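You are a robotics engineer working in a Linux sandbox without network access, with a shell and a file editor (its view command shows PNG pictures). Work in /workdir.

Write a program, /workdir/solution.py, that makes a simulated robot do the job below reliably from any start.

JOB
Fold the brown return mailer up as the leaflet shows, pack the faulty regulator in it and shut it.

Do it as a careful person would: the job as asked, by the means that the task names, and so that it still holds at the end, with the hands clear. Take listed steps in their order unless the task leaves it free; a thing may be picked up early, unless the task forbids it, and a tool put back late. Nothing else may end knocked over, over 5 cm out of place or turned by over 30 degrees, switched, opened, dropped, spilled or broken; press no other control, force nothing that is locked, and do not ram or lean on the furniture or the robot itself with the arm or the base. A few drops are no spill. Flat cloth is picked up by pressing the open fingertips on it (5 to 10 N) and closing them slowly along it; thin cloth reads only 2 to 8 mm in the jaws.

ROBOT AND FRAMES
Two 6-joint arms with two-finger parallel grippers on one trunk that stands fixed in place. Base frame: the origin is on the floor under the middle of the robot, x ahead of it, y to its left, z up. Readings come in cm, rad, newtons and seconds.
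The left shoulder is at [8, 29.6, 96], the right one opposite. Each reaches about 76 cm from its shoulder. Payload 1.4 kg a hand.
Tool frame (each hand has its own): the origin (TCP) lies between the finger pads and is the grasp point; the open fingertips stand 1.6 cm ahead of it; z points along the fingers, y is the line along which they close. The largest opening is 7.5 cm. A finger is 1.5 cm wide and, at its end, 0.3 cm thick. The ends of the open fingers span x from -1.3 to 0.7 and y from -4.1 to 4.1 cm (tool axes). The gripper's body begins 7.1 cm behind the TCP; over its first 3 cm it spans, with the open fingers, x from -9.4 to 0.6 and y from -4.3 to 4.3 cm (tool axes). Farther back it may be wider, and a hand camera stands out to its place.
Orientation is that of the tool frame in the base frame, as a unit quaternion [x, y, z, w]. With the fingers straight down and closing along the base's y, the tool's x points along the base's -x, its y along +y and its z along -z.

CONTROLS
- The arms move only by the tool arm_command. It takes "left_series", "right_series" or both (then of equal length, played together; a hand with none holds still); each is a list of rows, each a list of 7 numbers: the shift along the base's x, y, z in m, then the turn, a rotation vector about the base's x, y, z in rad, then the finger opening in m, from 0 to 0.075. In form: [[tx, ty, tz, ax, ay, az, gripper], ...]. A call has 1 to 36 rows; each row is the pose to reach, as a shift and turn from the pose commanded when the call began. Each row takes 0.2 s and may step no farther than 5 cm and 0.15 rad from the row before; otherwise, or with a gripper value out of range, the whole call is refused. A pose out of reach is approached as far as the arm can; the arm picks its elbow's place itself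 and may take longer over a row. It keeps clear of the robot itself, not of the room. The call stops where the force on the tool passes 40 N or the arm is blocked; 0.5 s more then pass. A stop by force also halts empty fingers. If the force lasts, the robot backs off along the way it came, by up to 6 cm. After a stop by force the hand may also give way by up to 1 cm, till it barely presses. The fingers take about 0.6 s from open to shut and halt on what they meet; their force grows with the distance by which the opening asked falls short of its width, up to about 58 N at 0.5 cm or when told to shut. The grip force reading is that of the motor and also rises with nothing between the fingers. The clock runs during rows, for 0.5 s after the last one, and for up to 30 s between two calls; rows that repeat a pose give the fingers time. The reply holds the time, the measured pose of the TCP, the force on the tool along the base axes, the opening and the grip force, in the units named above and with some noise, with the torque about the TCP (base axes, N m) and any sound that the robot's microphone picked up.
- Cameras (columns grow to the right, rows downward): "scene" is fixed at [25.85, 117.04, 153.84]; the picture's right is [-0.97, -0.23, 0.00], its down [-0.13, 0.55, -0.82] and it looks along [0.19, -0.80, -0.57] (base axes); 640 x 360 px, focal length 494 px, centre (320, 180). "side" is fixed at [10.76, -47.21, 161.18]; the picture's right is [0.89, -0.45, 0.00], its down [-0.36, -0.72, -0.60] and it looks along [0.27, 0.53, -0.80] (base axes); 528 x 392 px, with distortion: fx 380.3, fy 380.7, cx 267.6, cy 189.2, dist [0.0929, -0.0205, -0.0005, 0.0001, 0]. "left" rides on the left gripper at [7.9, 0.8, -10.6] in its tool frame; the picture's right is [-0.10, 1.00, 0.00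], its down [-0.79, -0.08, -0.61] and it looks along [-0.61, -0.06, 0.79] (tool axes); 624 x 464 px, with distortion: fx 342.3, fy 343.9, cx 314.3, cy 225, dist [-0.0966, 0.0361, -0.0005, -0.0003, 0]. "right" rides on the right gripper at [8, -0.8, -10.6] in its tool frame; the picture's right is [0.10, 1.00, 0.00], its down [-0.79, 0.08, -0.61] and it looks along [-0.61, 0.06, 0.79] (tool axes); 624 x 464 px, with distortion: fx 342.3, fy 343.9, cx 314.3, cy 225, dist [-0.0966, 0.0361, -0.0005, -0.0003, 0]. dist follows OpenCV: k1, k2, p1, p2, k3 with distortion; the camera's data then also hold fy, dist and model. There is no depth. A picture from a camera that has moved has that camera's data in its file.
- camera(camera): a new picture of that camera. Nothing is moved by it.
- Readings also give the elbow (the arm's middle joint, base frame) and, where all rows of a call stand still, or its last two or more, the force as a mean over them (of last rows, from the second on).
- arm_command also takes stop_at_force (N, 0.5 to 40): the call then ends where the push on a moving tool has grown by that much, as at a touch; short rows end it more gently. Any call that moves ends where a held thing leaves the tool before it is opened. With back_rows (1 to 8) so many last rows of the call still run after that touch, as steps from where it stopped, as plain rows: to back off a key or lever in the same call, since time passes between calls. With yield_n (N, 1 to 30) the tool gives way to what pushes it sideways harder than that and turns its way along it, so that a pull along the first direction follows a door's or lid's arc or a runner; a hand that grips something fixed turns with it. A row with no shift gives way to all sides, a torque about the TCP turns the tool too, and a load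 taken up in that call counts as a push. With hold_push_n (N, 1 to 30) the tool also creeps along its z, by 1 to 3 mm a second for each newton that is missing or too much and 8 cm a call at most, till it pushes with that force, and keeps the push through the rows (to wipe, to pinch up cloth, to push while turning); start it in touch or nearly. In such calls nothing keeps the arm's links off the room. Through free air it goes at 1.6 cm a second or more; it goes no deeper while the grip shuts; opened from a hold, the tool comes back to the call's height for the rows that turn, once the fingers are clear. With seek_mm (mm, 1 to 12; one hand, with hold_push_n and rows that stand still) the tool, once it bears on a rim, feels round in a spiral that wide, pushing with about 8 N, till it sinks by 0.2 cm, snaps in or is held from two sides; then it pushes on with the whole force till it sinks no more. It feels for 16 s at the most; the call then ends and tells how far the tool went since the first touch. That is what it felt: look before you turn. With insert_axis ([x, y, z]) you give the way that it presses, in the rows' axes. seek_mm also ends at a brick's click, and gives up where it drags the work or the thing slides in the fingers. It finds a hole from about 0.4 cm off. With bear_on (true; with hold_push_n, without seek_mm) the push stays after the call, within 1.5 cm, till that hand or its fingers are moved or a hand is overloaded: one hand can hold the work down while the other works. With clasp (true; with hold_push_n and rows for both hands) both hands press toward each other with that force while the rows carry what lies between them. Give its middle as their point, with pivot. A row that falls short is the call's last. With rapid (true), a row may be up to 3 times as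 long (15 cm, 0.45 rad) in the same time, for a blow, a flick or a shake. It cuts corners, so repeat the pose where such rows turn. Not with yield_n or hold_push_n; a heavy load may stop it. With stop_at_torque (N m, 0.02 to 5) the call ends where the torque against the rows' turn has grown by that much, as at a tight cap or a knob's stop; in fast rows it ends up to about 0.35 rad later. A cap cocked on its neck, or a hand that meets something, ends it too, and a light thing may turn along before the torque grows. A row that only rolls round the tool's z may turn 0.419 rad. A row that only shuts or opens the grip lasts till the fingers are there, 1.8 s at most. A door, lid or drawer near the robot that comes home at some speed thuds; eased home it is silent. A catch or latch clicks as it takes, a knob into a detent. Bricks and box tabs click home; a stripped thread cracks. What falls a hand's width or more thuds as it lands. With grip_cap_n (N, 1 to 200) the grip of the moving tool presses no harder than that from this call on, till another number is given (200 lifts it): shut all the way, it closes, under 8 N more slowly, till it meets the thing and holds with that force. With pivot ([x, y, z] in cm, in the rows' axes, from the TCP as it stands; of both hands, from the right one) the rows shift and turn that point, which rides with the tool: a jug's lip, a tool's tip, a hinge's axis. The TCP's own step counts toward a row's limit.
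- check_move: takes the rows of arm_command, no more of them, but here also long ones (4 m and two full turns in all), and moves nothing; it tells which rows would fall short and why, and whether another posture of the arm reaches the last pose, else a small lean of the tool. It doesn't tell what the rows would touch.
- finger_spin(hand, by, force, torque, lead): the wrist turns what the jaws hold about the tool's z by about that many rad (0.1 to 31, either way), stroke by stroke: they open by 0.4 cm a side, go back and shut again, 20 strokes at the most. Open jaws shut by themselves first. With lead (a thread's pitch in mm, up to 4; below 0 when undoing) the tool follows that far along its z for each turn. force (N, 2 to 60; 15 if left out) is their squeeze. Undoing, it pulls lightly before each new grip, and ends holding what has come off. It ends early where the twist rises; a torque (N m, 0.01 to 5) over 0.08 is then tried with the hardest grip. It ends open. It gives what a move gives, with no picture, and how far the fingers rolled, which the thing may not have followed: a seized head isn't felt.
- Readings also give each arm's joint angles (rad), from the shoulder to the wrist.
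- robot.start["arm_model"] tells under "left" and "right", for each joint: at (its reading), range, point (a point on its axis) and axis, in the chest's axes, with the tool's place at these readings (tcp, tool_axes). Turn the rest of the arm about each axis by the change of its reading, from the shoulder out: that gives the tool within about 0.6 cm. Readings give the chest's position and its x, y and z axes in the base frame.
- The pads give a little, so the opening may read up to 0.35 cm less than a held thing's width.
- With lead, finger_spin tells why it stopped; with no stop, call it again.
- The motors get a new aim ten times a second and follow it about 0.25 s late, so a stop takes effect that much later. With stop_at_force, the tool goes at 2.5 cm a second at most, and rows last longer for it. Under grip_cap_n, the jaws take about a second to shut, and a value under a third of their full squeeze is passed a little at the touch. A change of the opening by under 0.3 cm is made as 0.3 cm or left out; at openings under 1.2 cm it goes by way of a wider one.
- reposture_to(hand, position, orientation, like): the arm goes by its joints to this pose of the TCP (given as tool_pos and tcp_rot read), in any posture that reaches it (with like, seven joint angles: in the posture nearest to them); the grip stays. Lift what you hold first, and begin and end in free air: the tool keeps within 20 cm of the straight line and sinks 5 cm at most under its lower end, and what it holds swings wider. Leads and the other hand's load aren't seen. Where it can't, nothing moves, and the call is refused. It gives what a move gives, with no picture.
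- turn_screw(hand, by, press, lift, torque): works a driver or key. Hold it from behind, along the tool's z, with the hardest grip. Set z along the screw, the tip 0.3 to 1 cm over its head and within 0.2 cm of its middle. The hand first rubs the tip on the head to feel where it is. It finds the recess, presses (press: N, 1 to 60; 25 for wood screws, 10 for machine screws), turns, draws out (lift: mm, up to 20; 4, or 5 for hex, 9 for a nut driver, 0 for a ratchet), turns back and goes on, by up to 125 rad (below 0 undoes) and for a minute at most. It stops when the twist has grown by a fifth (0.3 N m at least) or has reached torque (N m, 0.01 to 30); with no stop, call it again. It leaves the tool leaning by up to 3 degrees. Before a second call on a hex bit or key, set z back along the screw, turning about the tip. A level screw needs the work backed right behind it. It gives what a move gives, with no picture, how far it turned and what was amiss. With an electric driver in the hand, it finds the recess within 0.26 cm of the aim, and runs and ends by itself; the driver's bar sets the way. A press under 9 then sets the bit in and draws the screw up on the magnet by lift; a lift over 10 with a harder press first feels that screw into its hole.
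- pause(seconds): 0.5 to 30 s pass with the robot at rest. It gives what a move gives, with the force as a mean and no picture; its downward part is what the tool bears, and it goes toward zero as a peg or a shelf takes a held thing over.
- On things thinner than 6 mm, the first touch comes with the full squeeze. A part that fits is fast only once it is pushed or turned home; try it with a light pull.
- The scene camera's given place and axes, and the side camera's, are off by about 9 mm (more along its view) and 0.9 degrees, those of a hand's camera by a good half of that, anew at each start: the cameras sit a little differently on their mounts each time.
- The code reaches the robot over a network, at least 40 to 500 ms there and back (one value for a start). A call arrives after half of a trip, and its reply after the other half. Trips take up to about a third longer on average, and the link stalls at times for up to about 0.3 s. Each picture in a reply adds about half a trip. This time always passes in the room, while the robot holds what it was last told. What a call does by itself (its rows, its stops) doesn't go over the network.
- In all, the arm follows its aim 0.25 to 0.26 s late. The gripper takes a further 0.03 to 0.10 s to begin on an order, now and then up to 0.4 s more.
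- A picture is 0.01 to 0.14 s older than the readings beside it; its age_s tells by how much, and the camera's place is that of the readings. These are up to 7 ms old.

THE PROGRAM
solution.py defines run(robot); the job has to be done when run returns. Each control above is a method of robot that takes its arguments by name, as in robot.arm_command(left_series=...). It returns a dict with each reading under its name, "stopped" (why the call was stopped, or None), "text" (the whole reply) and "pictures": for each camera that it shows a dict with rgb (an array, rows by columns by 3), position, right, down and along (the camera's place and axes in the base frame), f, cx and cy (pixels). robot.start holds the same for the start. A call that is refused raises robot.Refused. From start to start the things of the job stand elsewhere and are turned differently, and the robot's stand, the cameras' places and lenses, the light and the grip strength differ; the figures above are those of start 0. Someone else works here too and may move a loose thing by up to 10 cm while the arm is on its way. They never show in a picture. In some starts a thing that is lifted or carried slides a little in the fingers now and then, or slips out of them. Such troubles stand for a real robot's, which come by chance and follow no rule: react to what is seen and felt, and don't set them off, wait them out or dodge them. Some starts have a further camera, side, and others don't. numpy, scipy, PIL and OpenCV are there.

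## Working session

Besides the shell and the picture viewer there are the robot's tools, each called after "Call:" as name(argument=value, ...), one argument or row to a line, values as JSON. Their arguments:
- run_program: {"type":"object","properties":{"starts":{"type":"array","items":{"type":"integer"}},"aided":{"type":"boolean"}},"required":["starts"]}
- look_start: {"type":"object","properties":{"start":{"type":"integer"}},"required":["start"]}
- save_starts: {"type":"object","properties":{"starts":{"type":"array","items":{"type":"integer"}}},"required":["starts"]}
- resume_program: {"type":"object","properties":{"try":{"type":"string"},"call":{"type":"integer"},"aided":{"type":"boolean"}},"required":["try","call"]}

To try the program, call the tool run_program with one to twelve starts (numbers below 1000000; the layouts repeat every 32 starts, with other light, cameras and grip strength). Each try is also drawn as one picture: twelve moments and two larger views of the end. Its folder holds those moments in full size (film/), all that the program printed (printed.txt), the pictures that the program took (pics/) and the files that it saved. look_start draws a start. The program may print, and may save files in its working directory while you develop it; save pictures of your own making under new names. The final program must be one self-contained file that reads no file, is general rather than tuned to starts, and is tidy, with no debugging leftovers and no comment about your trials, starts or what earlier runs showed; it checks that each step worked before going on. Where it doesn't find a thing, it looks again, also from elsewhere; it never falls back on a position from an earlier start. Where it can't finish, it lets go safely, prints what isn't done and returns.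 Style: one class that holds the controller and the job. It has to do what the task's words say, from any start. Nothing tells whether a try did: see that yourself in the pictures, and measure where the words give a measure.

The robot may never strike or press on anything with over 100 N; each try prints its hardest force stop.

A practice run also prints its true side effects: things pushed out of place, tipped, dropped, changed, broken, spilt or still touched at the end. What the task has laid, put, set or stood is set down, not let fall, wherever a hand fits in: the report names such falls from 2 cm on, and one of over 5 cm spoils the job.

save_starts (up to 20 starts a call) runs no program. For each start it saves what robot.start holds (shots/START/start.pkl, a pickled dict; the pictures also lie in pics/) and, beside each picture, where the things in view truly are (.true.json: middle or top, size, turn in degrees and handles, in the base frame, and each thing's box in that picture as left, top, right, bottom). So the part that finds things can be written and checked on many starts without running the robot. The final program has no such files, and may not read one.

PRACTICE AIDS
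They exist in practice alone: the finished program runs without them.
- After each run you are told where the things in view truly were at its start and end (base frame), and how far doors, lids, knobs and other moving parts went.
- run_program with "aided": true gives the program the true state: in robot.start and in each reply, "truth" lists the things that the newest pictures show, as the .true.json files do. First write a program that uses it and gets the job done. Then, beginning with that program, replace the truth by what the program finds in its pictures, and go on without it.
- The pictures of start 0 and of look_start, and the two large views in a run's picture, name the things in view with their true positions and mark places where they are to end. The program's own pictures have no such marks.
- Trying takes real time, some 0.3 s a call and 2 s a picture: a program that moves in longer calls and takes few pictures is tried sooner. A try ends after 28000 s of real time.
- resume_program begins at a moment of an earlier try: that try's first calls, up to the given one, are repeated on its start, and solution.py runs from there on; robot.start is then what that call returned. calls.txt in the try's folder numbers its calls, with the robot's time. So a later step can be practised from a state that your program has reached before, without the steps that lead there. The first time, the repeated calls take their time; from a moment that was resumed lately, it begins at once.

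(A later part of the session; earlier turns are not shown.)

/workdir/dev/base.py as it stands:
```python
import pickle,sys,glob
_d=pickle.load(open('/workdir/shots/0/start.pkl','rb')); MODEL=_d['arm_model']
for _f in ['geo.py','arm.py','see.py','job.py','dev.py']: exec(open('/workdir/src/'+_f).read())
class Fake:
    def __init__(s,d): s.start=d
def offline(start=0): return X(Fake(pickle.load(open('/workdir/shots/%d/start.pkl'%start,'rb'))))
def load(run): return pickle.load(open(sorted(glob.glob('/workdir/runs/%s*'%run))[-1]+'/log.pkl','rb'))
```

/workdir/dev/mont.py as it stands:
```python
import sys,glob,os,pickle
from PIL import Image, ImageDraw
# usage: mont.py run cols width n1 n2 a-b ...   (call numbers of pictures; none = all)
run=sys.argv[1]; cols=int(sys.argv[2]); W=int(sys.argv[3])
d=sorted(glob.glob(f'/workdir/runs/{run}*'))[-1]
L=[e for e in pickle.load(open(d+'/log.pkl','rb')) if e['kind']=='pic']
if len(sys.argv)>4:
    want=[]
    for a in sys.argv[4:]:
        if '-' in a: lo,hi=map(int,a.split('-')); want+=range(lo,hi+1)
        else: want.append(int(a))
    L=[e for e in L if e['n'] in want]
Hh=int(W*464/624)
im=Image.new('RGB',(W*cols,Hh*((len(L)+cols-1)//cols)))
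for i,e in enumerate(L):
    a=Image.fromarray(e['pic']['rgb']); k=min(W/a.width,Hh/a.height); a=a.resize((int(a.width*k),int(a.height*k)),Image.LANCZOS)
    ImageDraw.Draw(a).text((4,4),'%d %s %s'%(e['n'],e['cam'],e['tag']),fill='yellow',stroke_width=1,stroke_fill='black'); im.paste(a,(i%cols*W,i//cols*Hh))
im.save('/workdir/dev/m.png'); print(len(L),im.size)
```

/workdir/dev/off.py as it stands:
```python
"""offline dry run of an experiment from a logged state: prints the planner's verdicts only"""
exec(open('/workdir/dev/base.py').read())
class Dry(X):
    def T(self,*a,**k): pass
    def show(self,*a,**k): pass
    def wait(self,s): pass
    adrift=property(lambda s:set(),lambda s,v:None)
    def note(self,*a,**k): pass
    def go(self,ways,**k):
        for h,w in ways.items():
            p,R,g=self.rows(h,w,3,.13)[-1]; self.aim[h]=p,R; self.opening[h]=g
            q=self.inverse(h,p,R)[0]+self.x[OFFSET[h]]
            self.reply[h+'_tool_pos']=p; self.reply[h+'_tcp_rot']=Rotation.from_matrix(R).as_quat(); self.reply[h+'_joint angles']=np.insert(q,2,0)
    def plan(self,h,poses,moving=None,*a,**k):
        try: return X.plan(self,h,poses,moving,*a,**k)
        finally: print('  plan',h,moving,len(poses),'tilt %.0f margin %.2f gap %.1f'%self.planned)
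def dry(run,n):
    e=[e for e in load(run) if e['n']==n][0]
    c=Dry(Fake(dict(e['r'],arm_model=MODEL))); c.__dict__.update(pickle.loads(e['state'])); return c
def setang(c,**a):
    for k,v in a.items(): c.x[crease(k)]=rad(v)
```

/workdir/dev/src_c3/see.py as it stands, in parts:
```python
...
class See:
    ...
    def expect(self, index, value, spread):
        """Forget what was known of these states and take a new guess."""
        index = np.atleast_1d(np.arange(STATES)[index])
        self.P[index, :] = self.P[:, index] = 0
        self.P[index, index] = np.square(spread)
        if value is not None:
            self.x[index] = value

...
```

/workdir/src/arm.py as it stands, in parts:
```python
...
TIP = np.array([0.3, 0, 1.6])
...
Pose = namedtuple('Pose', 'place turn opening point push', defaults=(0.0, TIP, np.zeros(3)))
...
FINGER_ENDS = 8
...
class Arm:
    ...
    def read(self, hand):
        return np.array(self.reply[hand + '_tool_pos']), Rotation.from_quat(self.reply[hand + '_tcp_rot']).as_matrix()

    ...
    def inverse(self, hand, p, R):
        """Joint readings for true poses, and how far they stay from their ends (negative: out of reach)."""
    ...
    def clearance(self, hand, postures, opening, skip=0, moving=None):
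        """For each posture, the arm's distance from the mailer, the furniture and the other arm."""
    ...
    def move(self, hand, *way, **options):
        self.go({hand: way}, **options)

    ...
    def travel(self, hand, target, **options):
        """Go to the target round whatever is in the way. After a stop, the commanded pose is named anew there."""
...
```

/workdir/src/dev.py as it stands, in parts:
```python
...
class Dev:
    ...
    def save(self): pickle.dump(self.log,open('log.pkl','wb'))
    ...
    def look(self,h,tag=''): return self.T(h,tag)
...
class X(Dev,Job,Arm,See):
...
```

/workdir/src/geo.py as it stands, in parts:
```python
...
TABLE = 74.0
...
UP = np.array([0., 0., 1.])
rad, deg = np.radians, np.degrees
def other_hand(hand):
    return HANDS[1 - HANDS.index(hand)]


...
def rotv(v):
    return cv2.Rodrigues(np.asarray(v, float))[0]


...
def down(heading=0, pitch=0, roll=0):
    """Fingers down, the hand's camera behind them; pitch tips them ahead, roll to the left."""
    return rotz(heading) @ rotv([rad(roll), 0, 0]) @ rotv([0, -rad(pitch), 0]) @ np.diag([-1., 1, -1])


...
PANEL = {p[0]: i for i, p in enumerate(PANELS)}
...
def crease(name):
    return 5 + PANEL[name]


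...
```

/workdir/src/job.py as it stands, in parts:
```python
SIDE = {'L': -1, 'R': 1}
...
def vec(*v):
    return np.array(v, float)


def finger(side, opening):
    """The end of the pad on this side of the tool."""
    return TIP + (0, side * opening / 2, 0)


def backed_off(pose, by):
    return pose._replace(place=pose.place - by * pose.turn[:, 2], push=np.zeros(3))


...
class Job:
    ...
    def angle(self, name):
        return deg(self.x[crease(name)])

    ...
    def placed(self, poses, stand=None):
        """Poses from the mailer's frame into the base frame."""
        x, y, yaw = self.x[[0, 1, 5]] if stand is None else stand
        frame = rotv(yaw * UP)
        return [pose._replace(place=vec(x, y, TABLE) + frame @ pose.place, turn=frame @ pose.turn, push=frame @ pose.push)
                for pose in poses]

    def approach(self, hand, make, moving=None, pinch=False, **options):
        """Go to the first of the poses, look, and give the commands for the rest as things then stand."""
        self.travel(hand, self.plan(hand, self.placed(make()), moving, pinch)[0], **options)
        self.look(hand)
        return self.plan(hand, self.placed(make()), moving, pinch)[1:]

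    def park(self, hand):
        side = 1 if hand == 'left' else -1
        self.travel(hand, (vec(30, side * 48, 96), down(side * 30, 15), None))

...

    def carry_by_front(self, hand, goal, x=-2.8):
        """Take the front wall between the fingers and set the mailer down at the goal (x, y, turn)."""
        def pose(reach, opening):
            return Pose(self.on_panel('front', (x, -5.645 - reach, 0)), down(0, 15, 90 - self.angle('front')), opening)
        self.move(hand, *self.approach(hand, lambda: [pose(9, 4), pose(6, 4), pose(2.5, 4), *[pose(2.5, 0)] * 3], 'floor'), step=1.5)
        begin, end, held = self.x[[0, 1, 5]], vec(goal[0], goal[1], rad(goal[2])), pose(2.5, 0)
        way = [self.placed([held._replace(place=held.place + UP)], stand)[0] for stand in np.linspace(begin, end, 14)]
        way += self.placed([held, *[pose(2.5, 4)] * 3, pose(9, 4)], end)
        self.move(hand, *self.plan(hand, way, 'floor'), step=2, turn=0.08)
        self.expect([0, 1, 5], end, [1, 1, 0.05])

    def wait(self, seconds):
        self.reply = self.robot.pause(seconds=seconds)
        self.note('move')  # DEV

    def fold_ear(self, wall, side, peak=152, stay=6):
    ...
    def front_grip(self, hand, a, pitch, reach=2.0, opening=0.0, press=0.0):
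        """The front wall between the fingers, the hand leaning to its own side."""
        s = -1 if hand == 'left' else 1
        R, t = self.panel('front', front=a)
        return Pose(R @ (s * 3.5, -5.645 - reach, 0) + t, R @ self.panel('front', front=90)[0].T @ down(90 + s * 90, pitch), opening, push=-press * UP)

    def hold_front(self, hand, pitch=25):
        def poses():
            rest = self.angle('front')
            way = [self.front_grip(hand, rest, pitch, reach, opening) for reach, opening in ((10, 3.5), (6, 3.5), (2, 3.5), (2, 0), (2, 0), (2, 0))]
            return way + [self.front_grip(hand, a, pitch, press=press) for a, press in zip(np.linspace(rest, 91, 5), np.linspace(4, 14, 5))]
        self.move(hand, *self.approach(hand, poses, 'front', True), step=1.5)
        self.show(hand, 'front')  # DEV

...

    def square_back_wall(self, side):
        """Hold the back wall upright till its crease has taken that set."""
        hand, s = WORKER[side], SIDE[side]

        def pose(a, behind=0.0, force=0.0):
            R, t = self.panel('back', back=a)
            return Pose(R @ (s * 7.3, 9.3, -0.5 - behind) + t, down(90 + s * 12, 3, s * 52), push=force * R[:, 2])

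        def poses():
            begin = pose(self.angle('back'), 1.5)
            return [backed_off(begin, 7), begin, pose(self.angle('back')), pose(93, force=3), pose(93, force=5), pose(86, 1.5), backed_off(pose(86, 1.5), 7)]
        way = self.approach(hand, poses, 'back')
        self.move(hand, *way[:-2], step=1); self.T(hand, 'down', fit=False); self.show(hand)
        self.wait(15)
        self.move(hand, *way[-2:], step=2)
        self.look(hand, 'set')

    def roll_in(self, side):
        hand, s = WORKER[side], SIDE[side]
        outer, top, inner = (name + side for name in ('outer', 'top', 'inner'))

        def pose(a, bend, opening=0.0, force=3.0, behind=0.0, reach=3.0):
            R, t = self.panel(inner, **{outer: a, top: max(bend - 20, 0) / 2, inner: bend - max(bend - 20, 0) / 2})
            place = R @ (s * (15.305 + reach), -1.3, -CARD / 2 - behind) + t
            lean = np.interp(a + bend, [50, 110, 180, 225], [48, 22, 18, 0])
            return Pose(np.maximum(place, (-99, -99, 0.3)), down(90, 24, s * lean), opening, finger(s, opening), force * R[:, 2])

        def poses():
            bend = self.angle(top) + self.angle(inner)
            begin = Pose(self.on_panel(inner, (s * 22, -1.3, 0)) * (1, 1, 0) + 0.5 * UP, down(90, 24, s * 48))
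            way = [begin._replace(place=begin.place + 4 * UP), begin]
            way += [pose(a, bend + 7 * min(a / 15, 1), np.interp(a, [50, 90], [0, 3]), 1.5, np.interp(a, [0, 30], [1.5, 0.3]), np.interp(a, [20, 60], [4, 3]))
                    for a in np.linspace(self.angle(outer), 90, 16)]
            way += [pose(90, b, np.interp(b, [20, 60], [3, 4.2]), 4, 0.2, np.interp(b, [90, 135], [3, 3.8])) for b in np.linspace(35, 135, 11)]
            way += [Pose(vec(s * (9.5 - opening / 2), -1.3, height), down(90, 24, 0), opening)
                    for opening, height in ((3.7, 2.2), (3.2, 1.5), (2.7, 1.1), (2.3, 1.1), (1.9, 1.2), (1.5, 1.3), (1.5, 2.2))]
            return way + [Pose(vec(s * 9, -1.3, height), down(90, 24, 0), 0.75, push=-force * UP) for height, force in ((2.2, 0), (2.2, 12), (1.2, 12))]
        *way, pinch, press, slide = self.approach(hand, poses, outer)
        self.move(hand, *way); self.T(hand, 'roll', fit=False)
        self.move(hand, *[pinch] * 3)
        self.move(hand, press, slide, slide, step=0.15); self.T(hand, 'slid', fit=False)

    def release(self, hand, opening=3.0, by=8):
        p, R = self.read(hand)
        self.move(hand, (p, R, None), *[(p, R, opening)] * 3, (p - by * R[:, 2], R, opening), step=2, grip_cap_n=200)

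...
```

Call:
resume_program(
  try="046_start21",
  call=179,
  aided=true,
)

```text
start 21: the program ran to its end; ended at 458 s after 11 calls; force stops 0; side effects: rp mailer left roll is still touched; picture: runs/053_start21/film.png
truly, at the start (base frame, cm): brown return mailer middle [44.0, 16.5, 74.1], turned -2.0 degrees; faulty regulator middle [47.3, -27.8, 76.0], turned 5.0 degrees; brown return mailer inside top [44.0, 16.9, 74.3], turned -2.0 degrees; brown return mailer left front ear middle [32.3, 8.6, 74.1], turned to -0.0 degrees (shut 90.0, open 0.0); brown return mailer front wall middle [43.8, 8.2, 74.1], turned to 0.0 degrees (shut 90.0, open 0.0); brown return mailer left lid wing middle [34.3, 33.3, 74.1], turned to 0.0 degrees (shut 90.0, open 0.0); regulator tray middle [46.9, -27.8, 74.7], turned 5.0 degrees; brown return mailer left outer wall middle [32.0, 16.8, 74.1], turned to -0.0 degrees (shut 90.0, open 0.0); brown return mailer left wall top middle [29.0, 16.9, 74.1], turned to 0.0 degrees (shut 90.0, open 0.0); brown return mailer tuck flap middle [44.6, 40.7, 74.1], turned to -0.0 degrees (shut 90.0, open 0.0); brown return mailer left inner wall middle [26.1, 17.0, 74.1], turned to 0.0 degrees (shut 90.0, open 0.0); brown return mailer left back ear middle [32.8, 25.0, 74.1], turned to 0.0 degrees (shut 90.0, open 0.0); brown return mailer right front ear middle [55.2, 8.0, 74.1], turned to -0.0 degrees (shut 90.0, open 0.0); brown return mailer lid middle [44.4, 32.9, 74.1], turned to -0.0 degrees (shut 90.0, open 0.0); brown return mailer back wall middle [44.2, 24.8, 74.1], turned to -0.0 degrees (shut 90.0, open 0.0); brown return mailer right outer wall middle [56.0, 16.2, 74.1], turned to -0.0 degrees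 (shut 90.0, open 0.0)
truly, at the end (base frame, cm): brown return mailer middle [44.8, 18.5, 74.1], turned -90.0 degrees; faulty regulator middle [47.3, -27.8, 76.0], turned 5.0 degrees; brown return mailer inside top [45.2, 18.5, 74.3], turned -90.0 degrees; brown return mailer left wall top middle [44.7, 27.4, 79.4], turned to 94.3 degrees (shut 90.0, open 0.0); brown return mailer left inner wall middle [44.7, 27.1, 76.8], turned to 86.1 degrees (shut 90.0, open 0.0); brown return mailer left outer wall middle [44.7, 27.8, 76.8], turned to 90.5 degrees (shut 90.0, open 0.0); brown return mailer left front ear middle [41.5, 27.5, 76.7], turned to 90.0 degrees (shut 90.0, open 0.0); brown return mailer left lid wing middle [50.7, 28.6, 85.1], turned to 0.2 degrees (shut 90.0, open 0.0); brown return mailer front wall middle [39.1, 18.5, 76.8], turned to 89.4 degrees (shut 90.0, open 0.0); brown return mailer lid middle [50.7, 18.5, 84.9], turned to -2.0 degrees (shut 90.0, open 0.0); brown return mailer back wall middle [50.4, 18.5, 76.8], turned to 89.4 degrees (shut 90.0, open 0.0); regulator tray middle [46.9, -27.8, 74.7], turned 5.0 degrees; brown return mailer tuck flap middle [50.3, 18.5, 92.6], turned to 20.2 degrees (shut 90.0, open 0.0); brown return mailer right wall top middle [44.8, 9.5, 79.5], turned to 79.9 degrees (shut 90.0, open 0.0); brown return mailer right inner wall middle [44.8, 9.8, 77.0], turned to 99.2 degrees (shut 90.0, open 0.0); brown return mailer right outer wall middle [44.8, 9.1, 76.8], turned to 89.6 degrees (shut 90.0, open 0.0)
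truly, parts that move: brown return mailer left front ear turns from 90 (shut) to 0 (open) degrees: -0 at the start, -0 to 90 on the way, 90 at the end; brown return mailer front wall turns from 90 (shut) to 0 (open) degrees: 0 at the start, 0 to 89.4 on the way, 89.4 at the end; brown return mailer left lid wing turns from 90 (shut) to 0 (open) degrees: 0 at the start, 0 to 0.2 on the way, 0.2 at the end; brown return mailer left outer wall turns from 90 (shut) to 0 (open) degrees: -0 at the start, -0 to 90.5 on the way, 90.5 at the end; brown return mailer left wall top turns from 90 (shut) to 0 (open) degrees: 0 at the start, 0 to 94.3 on the way, 94.3 at the end; brown return mailer tuck flap turns from 90 (shut) to 0 (open) degrees: -0 at the start, -0 to 20.2 on the way, 20.2 at the end; brown return mailer left inner wall turns from 90 (shut) to 0 (open) degrees: 0 at the start, 0 to 86.1 on the way, 86.1 at the end; brown return mailer left back ear turns from 90 (shut) to 0 (open) degrees: 0 at the start, 0 to 0 on the way, 0 at the end
   resync right [-0.01 -0.02  0.04]
#182  r (44.7 18.5 -90)  
#184  r (44.7 18.5 -90)  
#186  r (44.7 18.5 -90) front 89 
#188  r (44.7 18.5 -90)  
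#190  r (44.8 18.5 -90)  
[{'name': 'faulty regulator', 'centre': [47.3, -27.8, 76.0], 'size': [10.8, 5.2, 3.2], 'yaw': 5.0, 'tilt': 0, 'foot_top_z': [74.4, 77.6]}, {'name': 'regulator tray', 'centre': [46.9, -27.8, 74.7], 'size': [16.0, 13.0, 1.4], 'yaw': 5.0, 'tilt': 0, 'foot_top_z': [74.0, 75.4]}]
```

```bash
cd /workdir; python3 dev/mont.py 053 3 560
```

```text
5 (1680, 832)
```

View /workdir/dev/m.png

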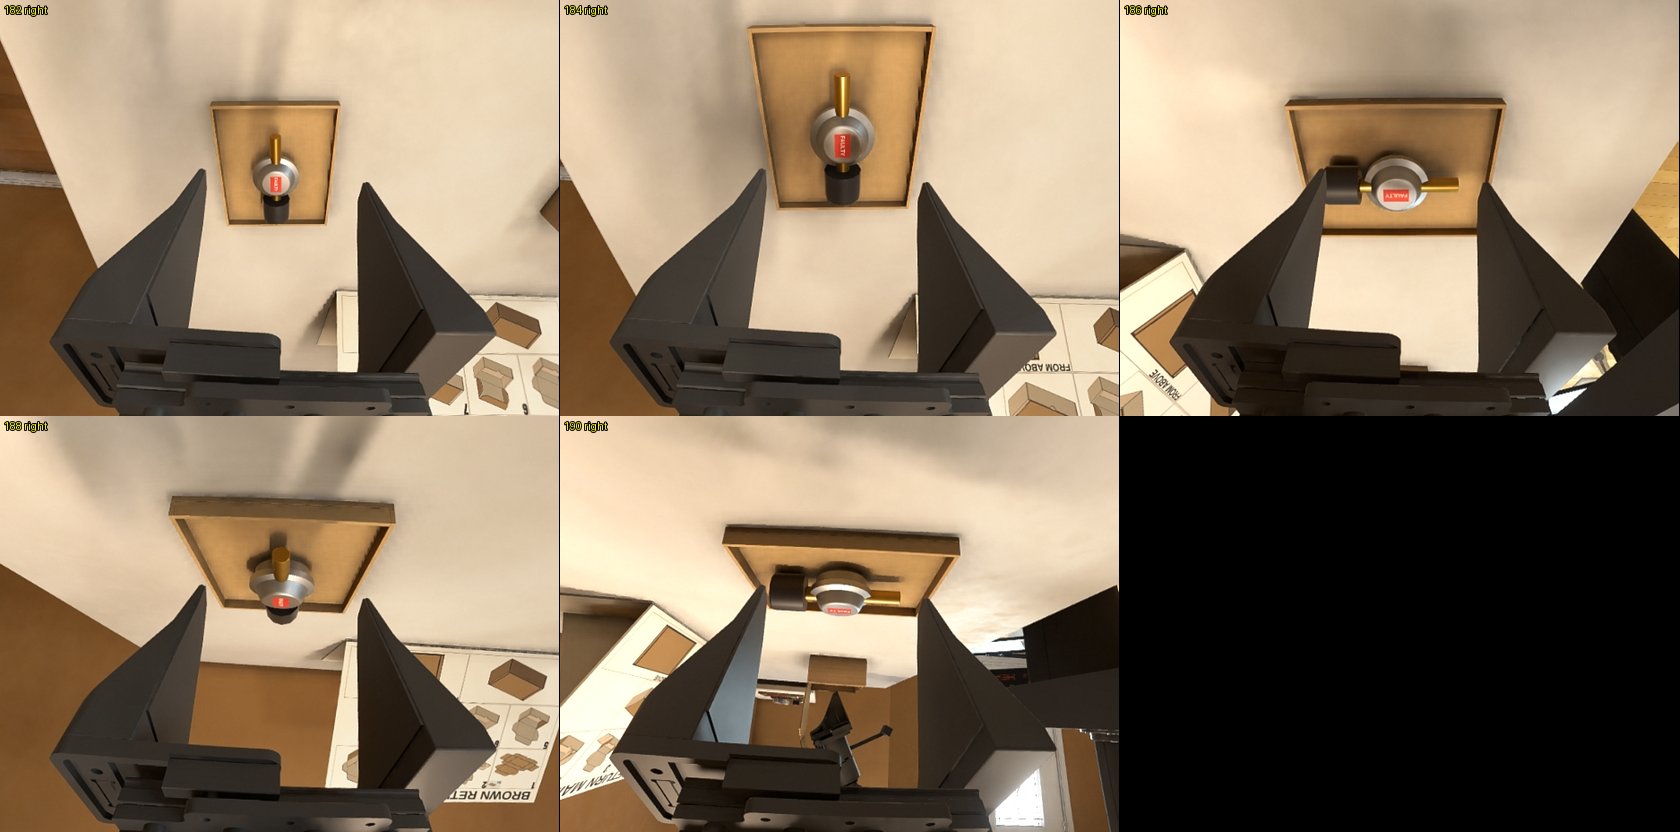

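```bash
cd /workdir
cp -r src dev/src_c6; python3 - <<'E'
s=open('src/job.py').read()
# front wall by pinch, carrying, holder that tips
a=s.index('    def carry_by_front'); b=s.index('    def wait')
s=s[:a]+'''    def raise_front_wall(self, hand, peak=102):
        def pose(a, reach=2.3, opening=0.0, press=0.0):
            return self.front_grip('left', a, 20, reach, opening, press)

        def poses():
            begin = pose(40, opening=4)
            low = begin._replace(place=vec(-3.5, -9.0, 0.35), point=finger(-1, 4))
            way = [low._replace(place=low.place + shift) for shift in ((0, -3.5, 4), (0, -3, 0), (0, 0, 0))]
            way += [low._replace(place=low.place + (begin.place - low.place) * k, opening=4 - 4 * k, point=finger(-1, 4 - 4 * k)) for k in np.linspace(0.2, 1, 5)]
            way += [pose(40)] * 3 + [pose(a, press=5) for a in np.linspace(45, peak, 9)]
            return way + [pose(a) for a in (90, 75, 62)] + [pose(62, opening=3.5)] * 3 + [pose(62, 9, 3.5)]
        way = self.approach(hand, poses, 'front', True)
        self.move(hand, *way[:11], step=1.5); self.T(hand, 'pinch', fit=False); self.show(hand)  # DEV
        self.move(hand, *way[11:-7], step=1.5)
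        self.wait(8); self.T(hand, 'peak', fit=False)
        self.move(hand, *way[-7:], step=1.5)
        self.look(hand, 'set')

'''+s[b:]
a=s.index('    def hold_front'); b=s.index('    def square_back_wall')
s=s[:a]+'''    def hold_front(self, hand, pitch=25, goal=None):
        """Pinch the front wall, set it upright and press the mailer on the table, at the goal (x, y, turn) if there is one."""
        def poses():
            rest = max(self.angle('front'), 62)
            way = [self.front_grip(hand, rest, pitch, reach, opening) for reach, opening in ((10, 4), (6, 4), (2, 4), (2, 0), (2, 0), (2, 0))]
            return way + [self.front_grip(hand, a, pitch, press=press) for a, press in zip(np.linspace(rest, 91, 5), np.linspace(4, 14, 5))]

        def whole():
            way, held = self.placed(poses()), self.front_grip(hand, 91, pitch)
            if goal is None:
                return way
            lifted = [self.placed([held._replace(place=held.place + 0.8 * UP)], stand)[0] for stand in np.linspace(self.x[[0, 1, 5]], goal, 14)]
            return way[:-2] + lifted + self.placed([held, poses()[-1]], goal)
        self.travel(hand, self.plan(hand, whole(), 'floor' if goal is not None else 'front', True)[0])
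        self.look(hand)
        self.move(hand, *self.plan(hand, whole(), 'floor' if goal is not None else 'front', True)[1:], step=1.5, turn=0.08)
        if goal is not None:
            self.expect([0, 1, 5], goal, [0.5, 0.5, 0.04])
        self.expect(crease('front'), rad(91), rad(2))
        self.show(hand, 'front')  # DEV

    def tip_up(self, holder, side, angle=4.5):
        """The holder's command that lifts one side of the mailer."""
        (p, R), s = self.read(holder), SIDE[side]
        pivot, = self.placed([Pose(vec(-s * 9.3, 0, 0), np.eye(3))])
        turn = rotv(-s * rad(angle) * pivot.turn[:, 1])
        return pivot.place + turn @ (p - pivot.place) + 0.3 * UP, turn @ R, None

'''+s[b:]
s=s.replace('''            way = [begin._replace(place=begin.place + 4 * UP), begin]
''','''            way = [begin._replace(place=begin.place + shift) for shift in ((0, 0, 4), (0, 0, 0), (-s * 2.7, 0, 0))]
''')
s=s.replace("for a in np.linspace(self.angle(outer), 90, 16)]","for a in np.linspace(max(self.angle(outer), 12), 90, 15)]")
s=s.replace('''        self.move(hand, *way); self.T(hand, 'roll', fit=False)
''','''        holder = other_hand(hand)
        held = *self.aim[holder], None
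        self.go({holder: [self.tip_up(holder, side)], hand: way[:1]}, step=1); self.T(hand, 'tipped', fit=False)
        self.move(hand, way[1], step=1)
        self.move(holder, held, step=0.5); self.T(hand, 'under', fit=False)
        self.move(hand, *way[2:]); self.T(hand, 'roll', fit=False)
''')
s+='''
    def pack(self, hand, place, yaw):
        """Take the regulator across its round body and set it down on the mailer's floor."""
        best = None
        for turned in (0, 180):
            for skew in (-25, -12, 0, 12, 25):
                for pitch in (20, 28, 36):
                    take = Pose(vec(*place, TABLE + 1.3), down(yaw + turned + skew, pitch), 7.5)
                    put = Pose(vec(0, -0.3, 1.17), down(180 + skew, pitch), 0)
                    over = put._replace(place=put.place + (0, -1, 6.5))
                    poses = [take, backed_off(take, 6), *self.placed([put, over])]
                    q, margin = self.inverse(hand, np.array([p.place - p.turn @ TIP for p in poses]), np.array([p.turn for p in poses]))
                    score = min(margin.min(), 0.4) + 0.1 * min(self.clearance(hand, q[2:], 6.5, FINGER_ENDS).min(), 1.5) - abs(skew) / 400
                    if best is None or score > best[0]:
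                        best = score, take, put, over, (turned, skew, pitch)
        score, take, put, over, what = best
        print('pack', score, what)  # DEV
        above, *way = self.plan(hand, [take._replace(place=take.place + height * UP) for height in (7, 3, 0, 0)], None, True)
        self.travel(hand, above)
        self.move(hand, *way, step=1.5)
        self.move(hand, *[(None, None, 0)] * 4); self.T(hand, 'grip', fit=False); self.show(hand)
        held = take._replace(opening=0, place=take.place + 3 * UP)
        beside, over_wall, over, put = self.placed([over._replace(place=vec(17, -1.3, 4.3)), over._replace(place=vec(17, -1.3, 7.7)), over, put])
        way = self.plan(hand, [held, beside, over_wall, over, put._replace(place=put.place + 2 * UP), put._replace(push=-4 * UP)], None, True)
        self.move(hand, *way[:-1], carrying=True, step=2.5, turn=0.1); self.T(hand, 'over', fit=False); self.show(hand)
        print([t for t in self.truth if 'faulty' in t['name']])  # DEV
        self.move(hand, way[-1], way[-1], step=0.6, carrying=True); self.show(hand)
        p, R = self.read(hand)
        self.move(hand, *[(p, R, 6.6)] * 4, (p + 2 * UP, R, 6.6), (*way[-3][:2], 6.6), step=1.5)
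        self.look(hand, 'packed')
        print([t for t in self.truth if 'faulty' in t['name']])  # DEV
'''
open('src/job.py','w').write(s)
E
cat > dev/i3.py <<'E'
def run(robot):
    c=X(robot)
    try:
        c.park('left'); c.raise_front_wall('right'); c.park('right')
        c.hold_front('left',25,vec(41,14,rad(-90)))
        c.fold_ear('front','R'); c.fold_ear('back','R'); c.park('right'); c.release('left',3.5); c.park('left')
        c.hold_front('right'); c.fold_ear('front','L'); c.fold_ear('back','L'); c.square_back_wall('L'); c.roll_in('L')
        c.release('right',3.5); c.look('right'); c.roll_in('R')
    except Hitch as e: print('HITCH',e)
    finally: c.save()
E
cat > /tmp/t.py <<'E'
exec(open('/workdir/dev/off.py').read())
c=dry('030',46); c.truth=[]; print(c.x[[0,1]],deg(c.x[5]),{k:round(c.angle(k)) for k in PANEL if k!='floor' and abs(c.angle(k))>2}, down(0,20,48)[:,1])
c.park('left'); c.raise_front_wall('right'); c.park('right'); setang(c,front=58)
c.hold_front('left',25,vec(41,14,rad(-90)))
c.fold_ear('front','R'); c.fold_ear('back','R'); c.park('right'); c.release('left',3.5); c.park('left'); setang(c,front=58,frontearR=88,backearR=88)
c.hold_front('right'); c.fold_ear('front','L'); c.fold_ear('back','L'); setang(c,frontearL=88,backearL=88); c.square_back_wall('L'); c.roll_in('L'); setang(c,outerL=90,topL=90,innerL=90)
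c.release('right'); c.roll_in('R');  setang(c,outerR=90,topR=90,innerR=90); c.release('right'); c.release('left'); c.park('left'); c.pack('right',(46.9,-27.8),5)
E
python3 /tmp/t.py | uniq
```

```text
[43.89 16.  ] -1.7130181739811319 {'front': 20, 'back': 89, 'tuck': 18, 'backearL': -32, 'backearR': -32} [0.   0.67 0.74]
  plan right front 27 tilt 8 margin 0.00 gap 0.2Traceback (most recent call last):
  File "/tmp/t.py", line 3, in <module>
    c.park('left'); c.raise_front_wall('right'); c.park('right'); setang(c,front=58)
                    ~~~~~~~~~~~~~~~~~~^^^^^^^^^
  File "<string>", line 154, in raise_front_wall
  File "<string>", line 54, in approach
  File "<string>", line 15, in plan
  File "<string>", line 118, in plan
Hitch: out of reach
```

```bash
cd /workdir; ls; wc -l src/*.py; ls dev
```

```text
dev
pics
runs
shots
solution.py
src
start0
  254 src/arm.py
   69 src/dev.py
  195 src/geo.py
  417 src/job.py
  181 src/see.py
 1116 total
b.py
balls.py
base.py
build.py
e1.py
e2.py
e3.py
e4.py
ear.py
f1.py
f10.py
f2.py
f3.py
f4.py
f5.py
f6.py
f7.py
f8.py
f9.py
flatfit.py
g1.py
g2.py
g3.py
g4.py
g5.py
g6.py
geom_truth.py
h1.py
h2.py
h3.py
i1.py
i2.py
i3.py
kinfit.py
lay.pkl
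lay2.py
layout.py
leaf.png
lib.py
m.png
mont.py
off.py
ov_scene0.png
ov_scene1.png
overview.py
plate.py
prim.py
reach.py
reach2.py
rect.py
src_c3
src_c6
st.py
stands.py
stiff.py
tips.py
trail.py
v0.py
```

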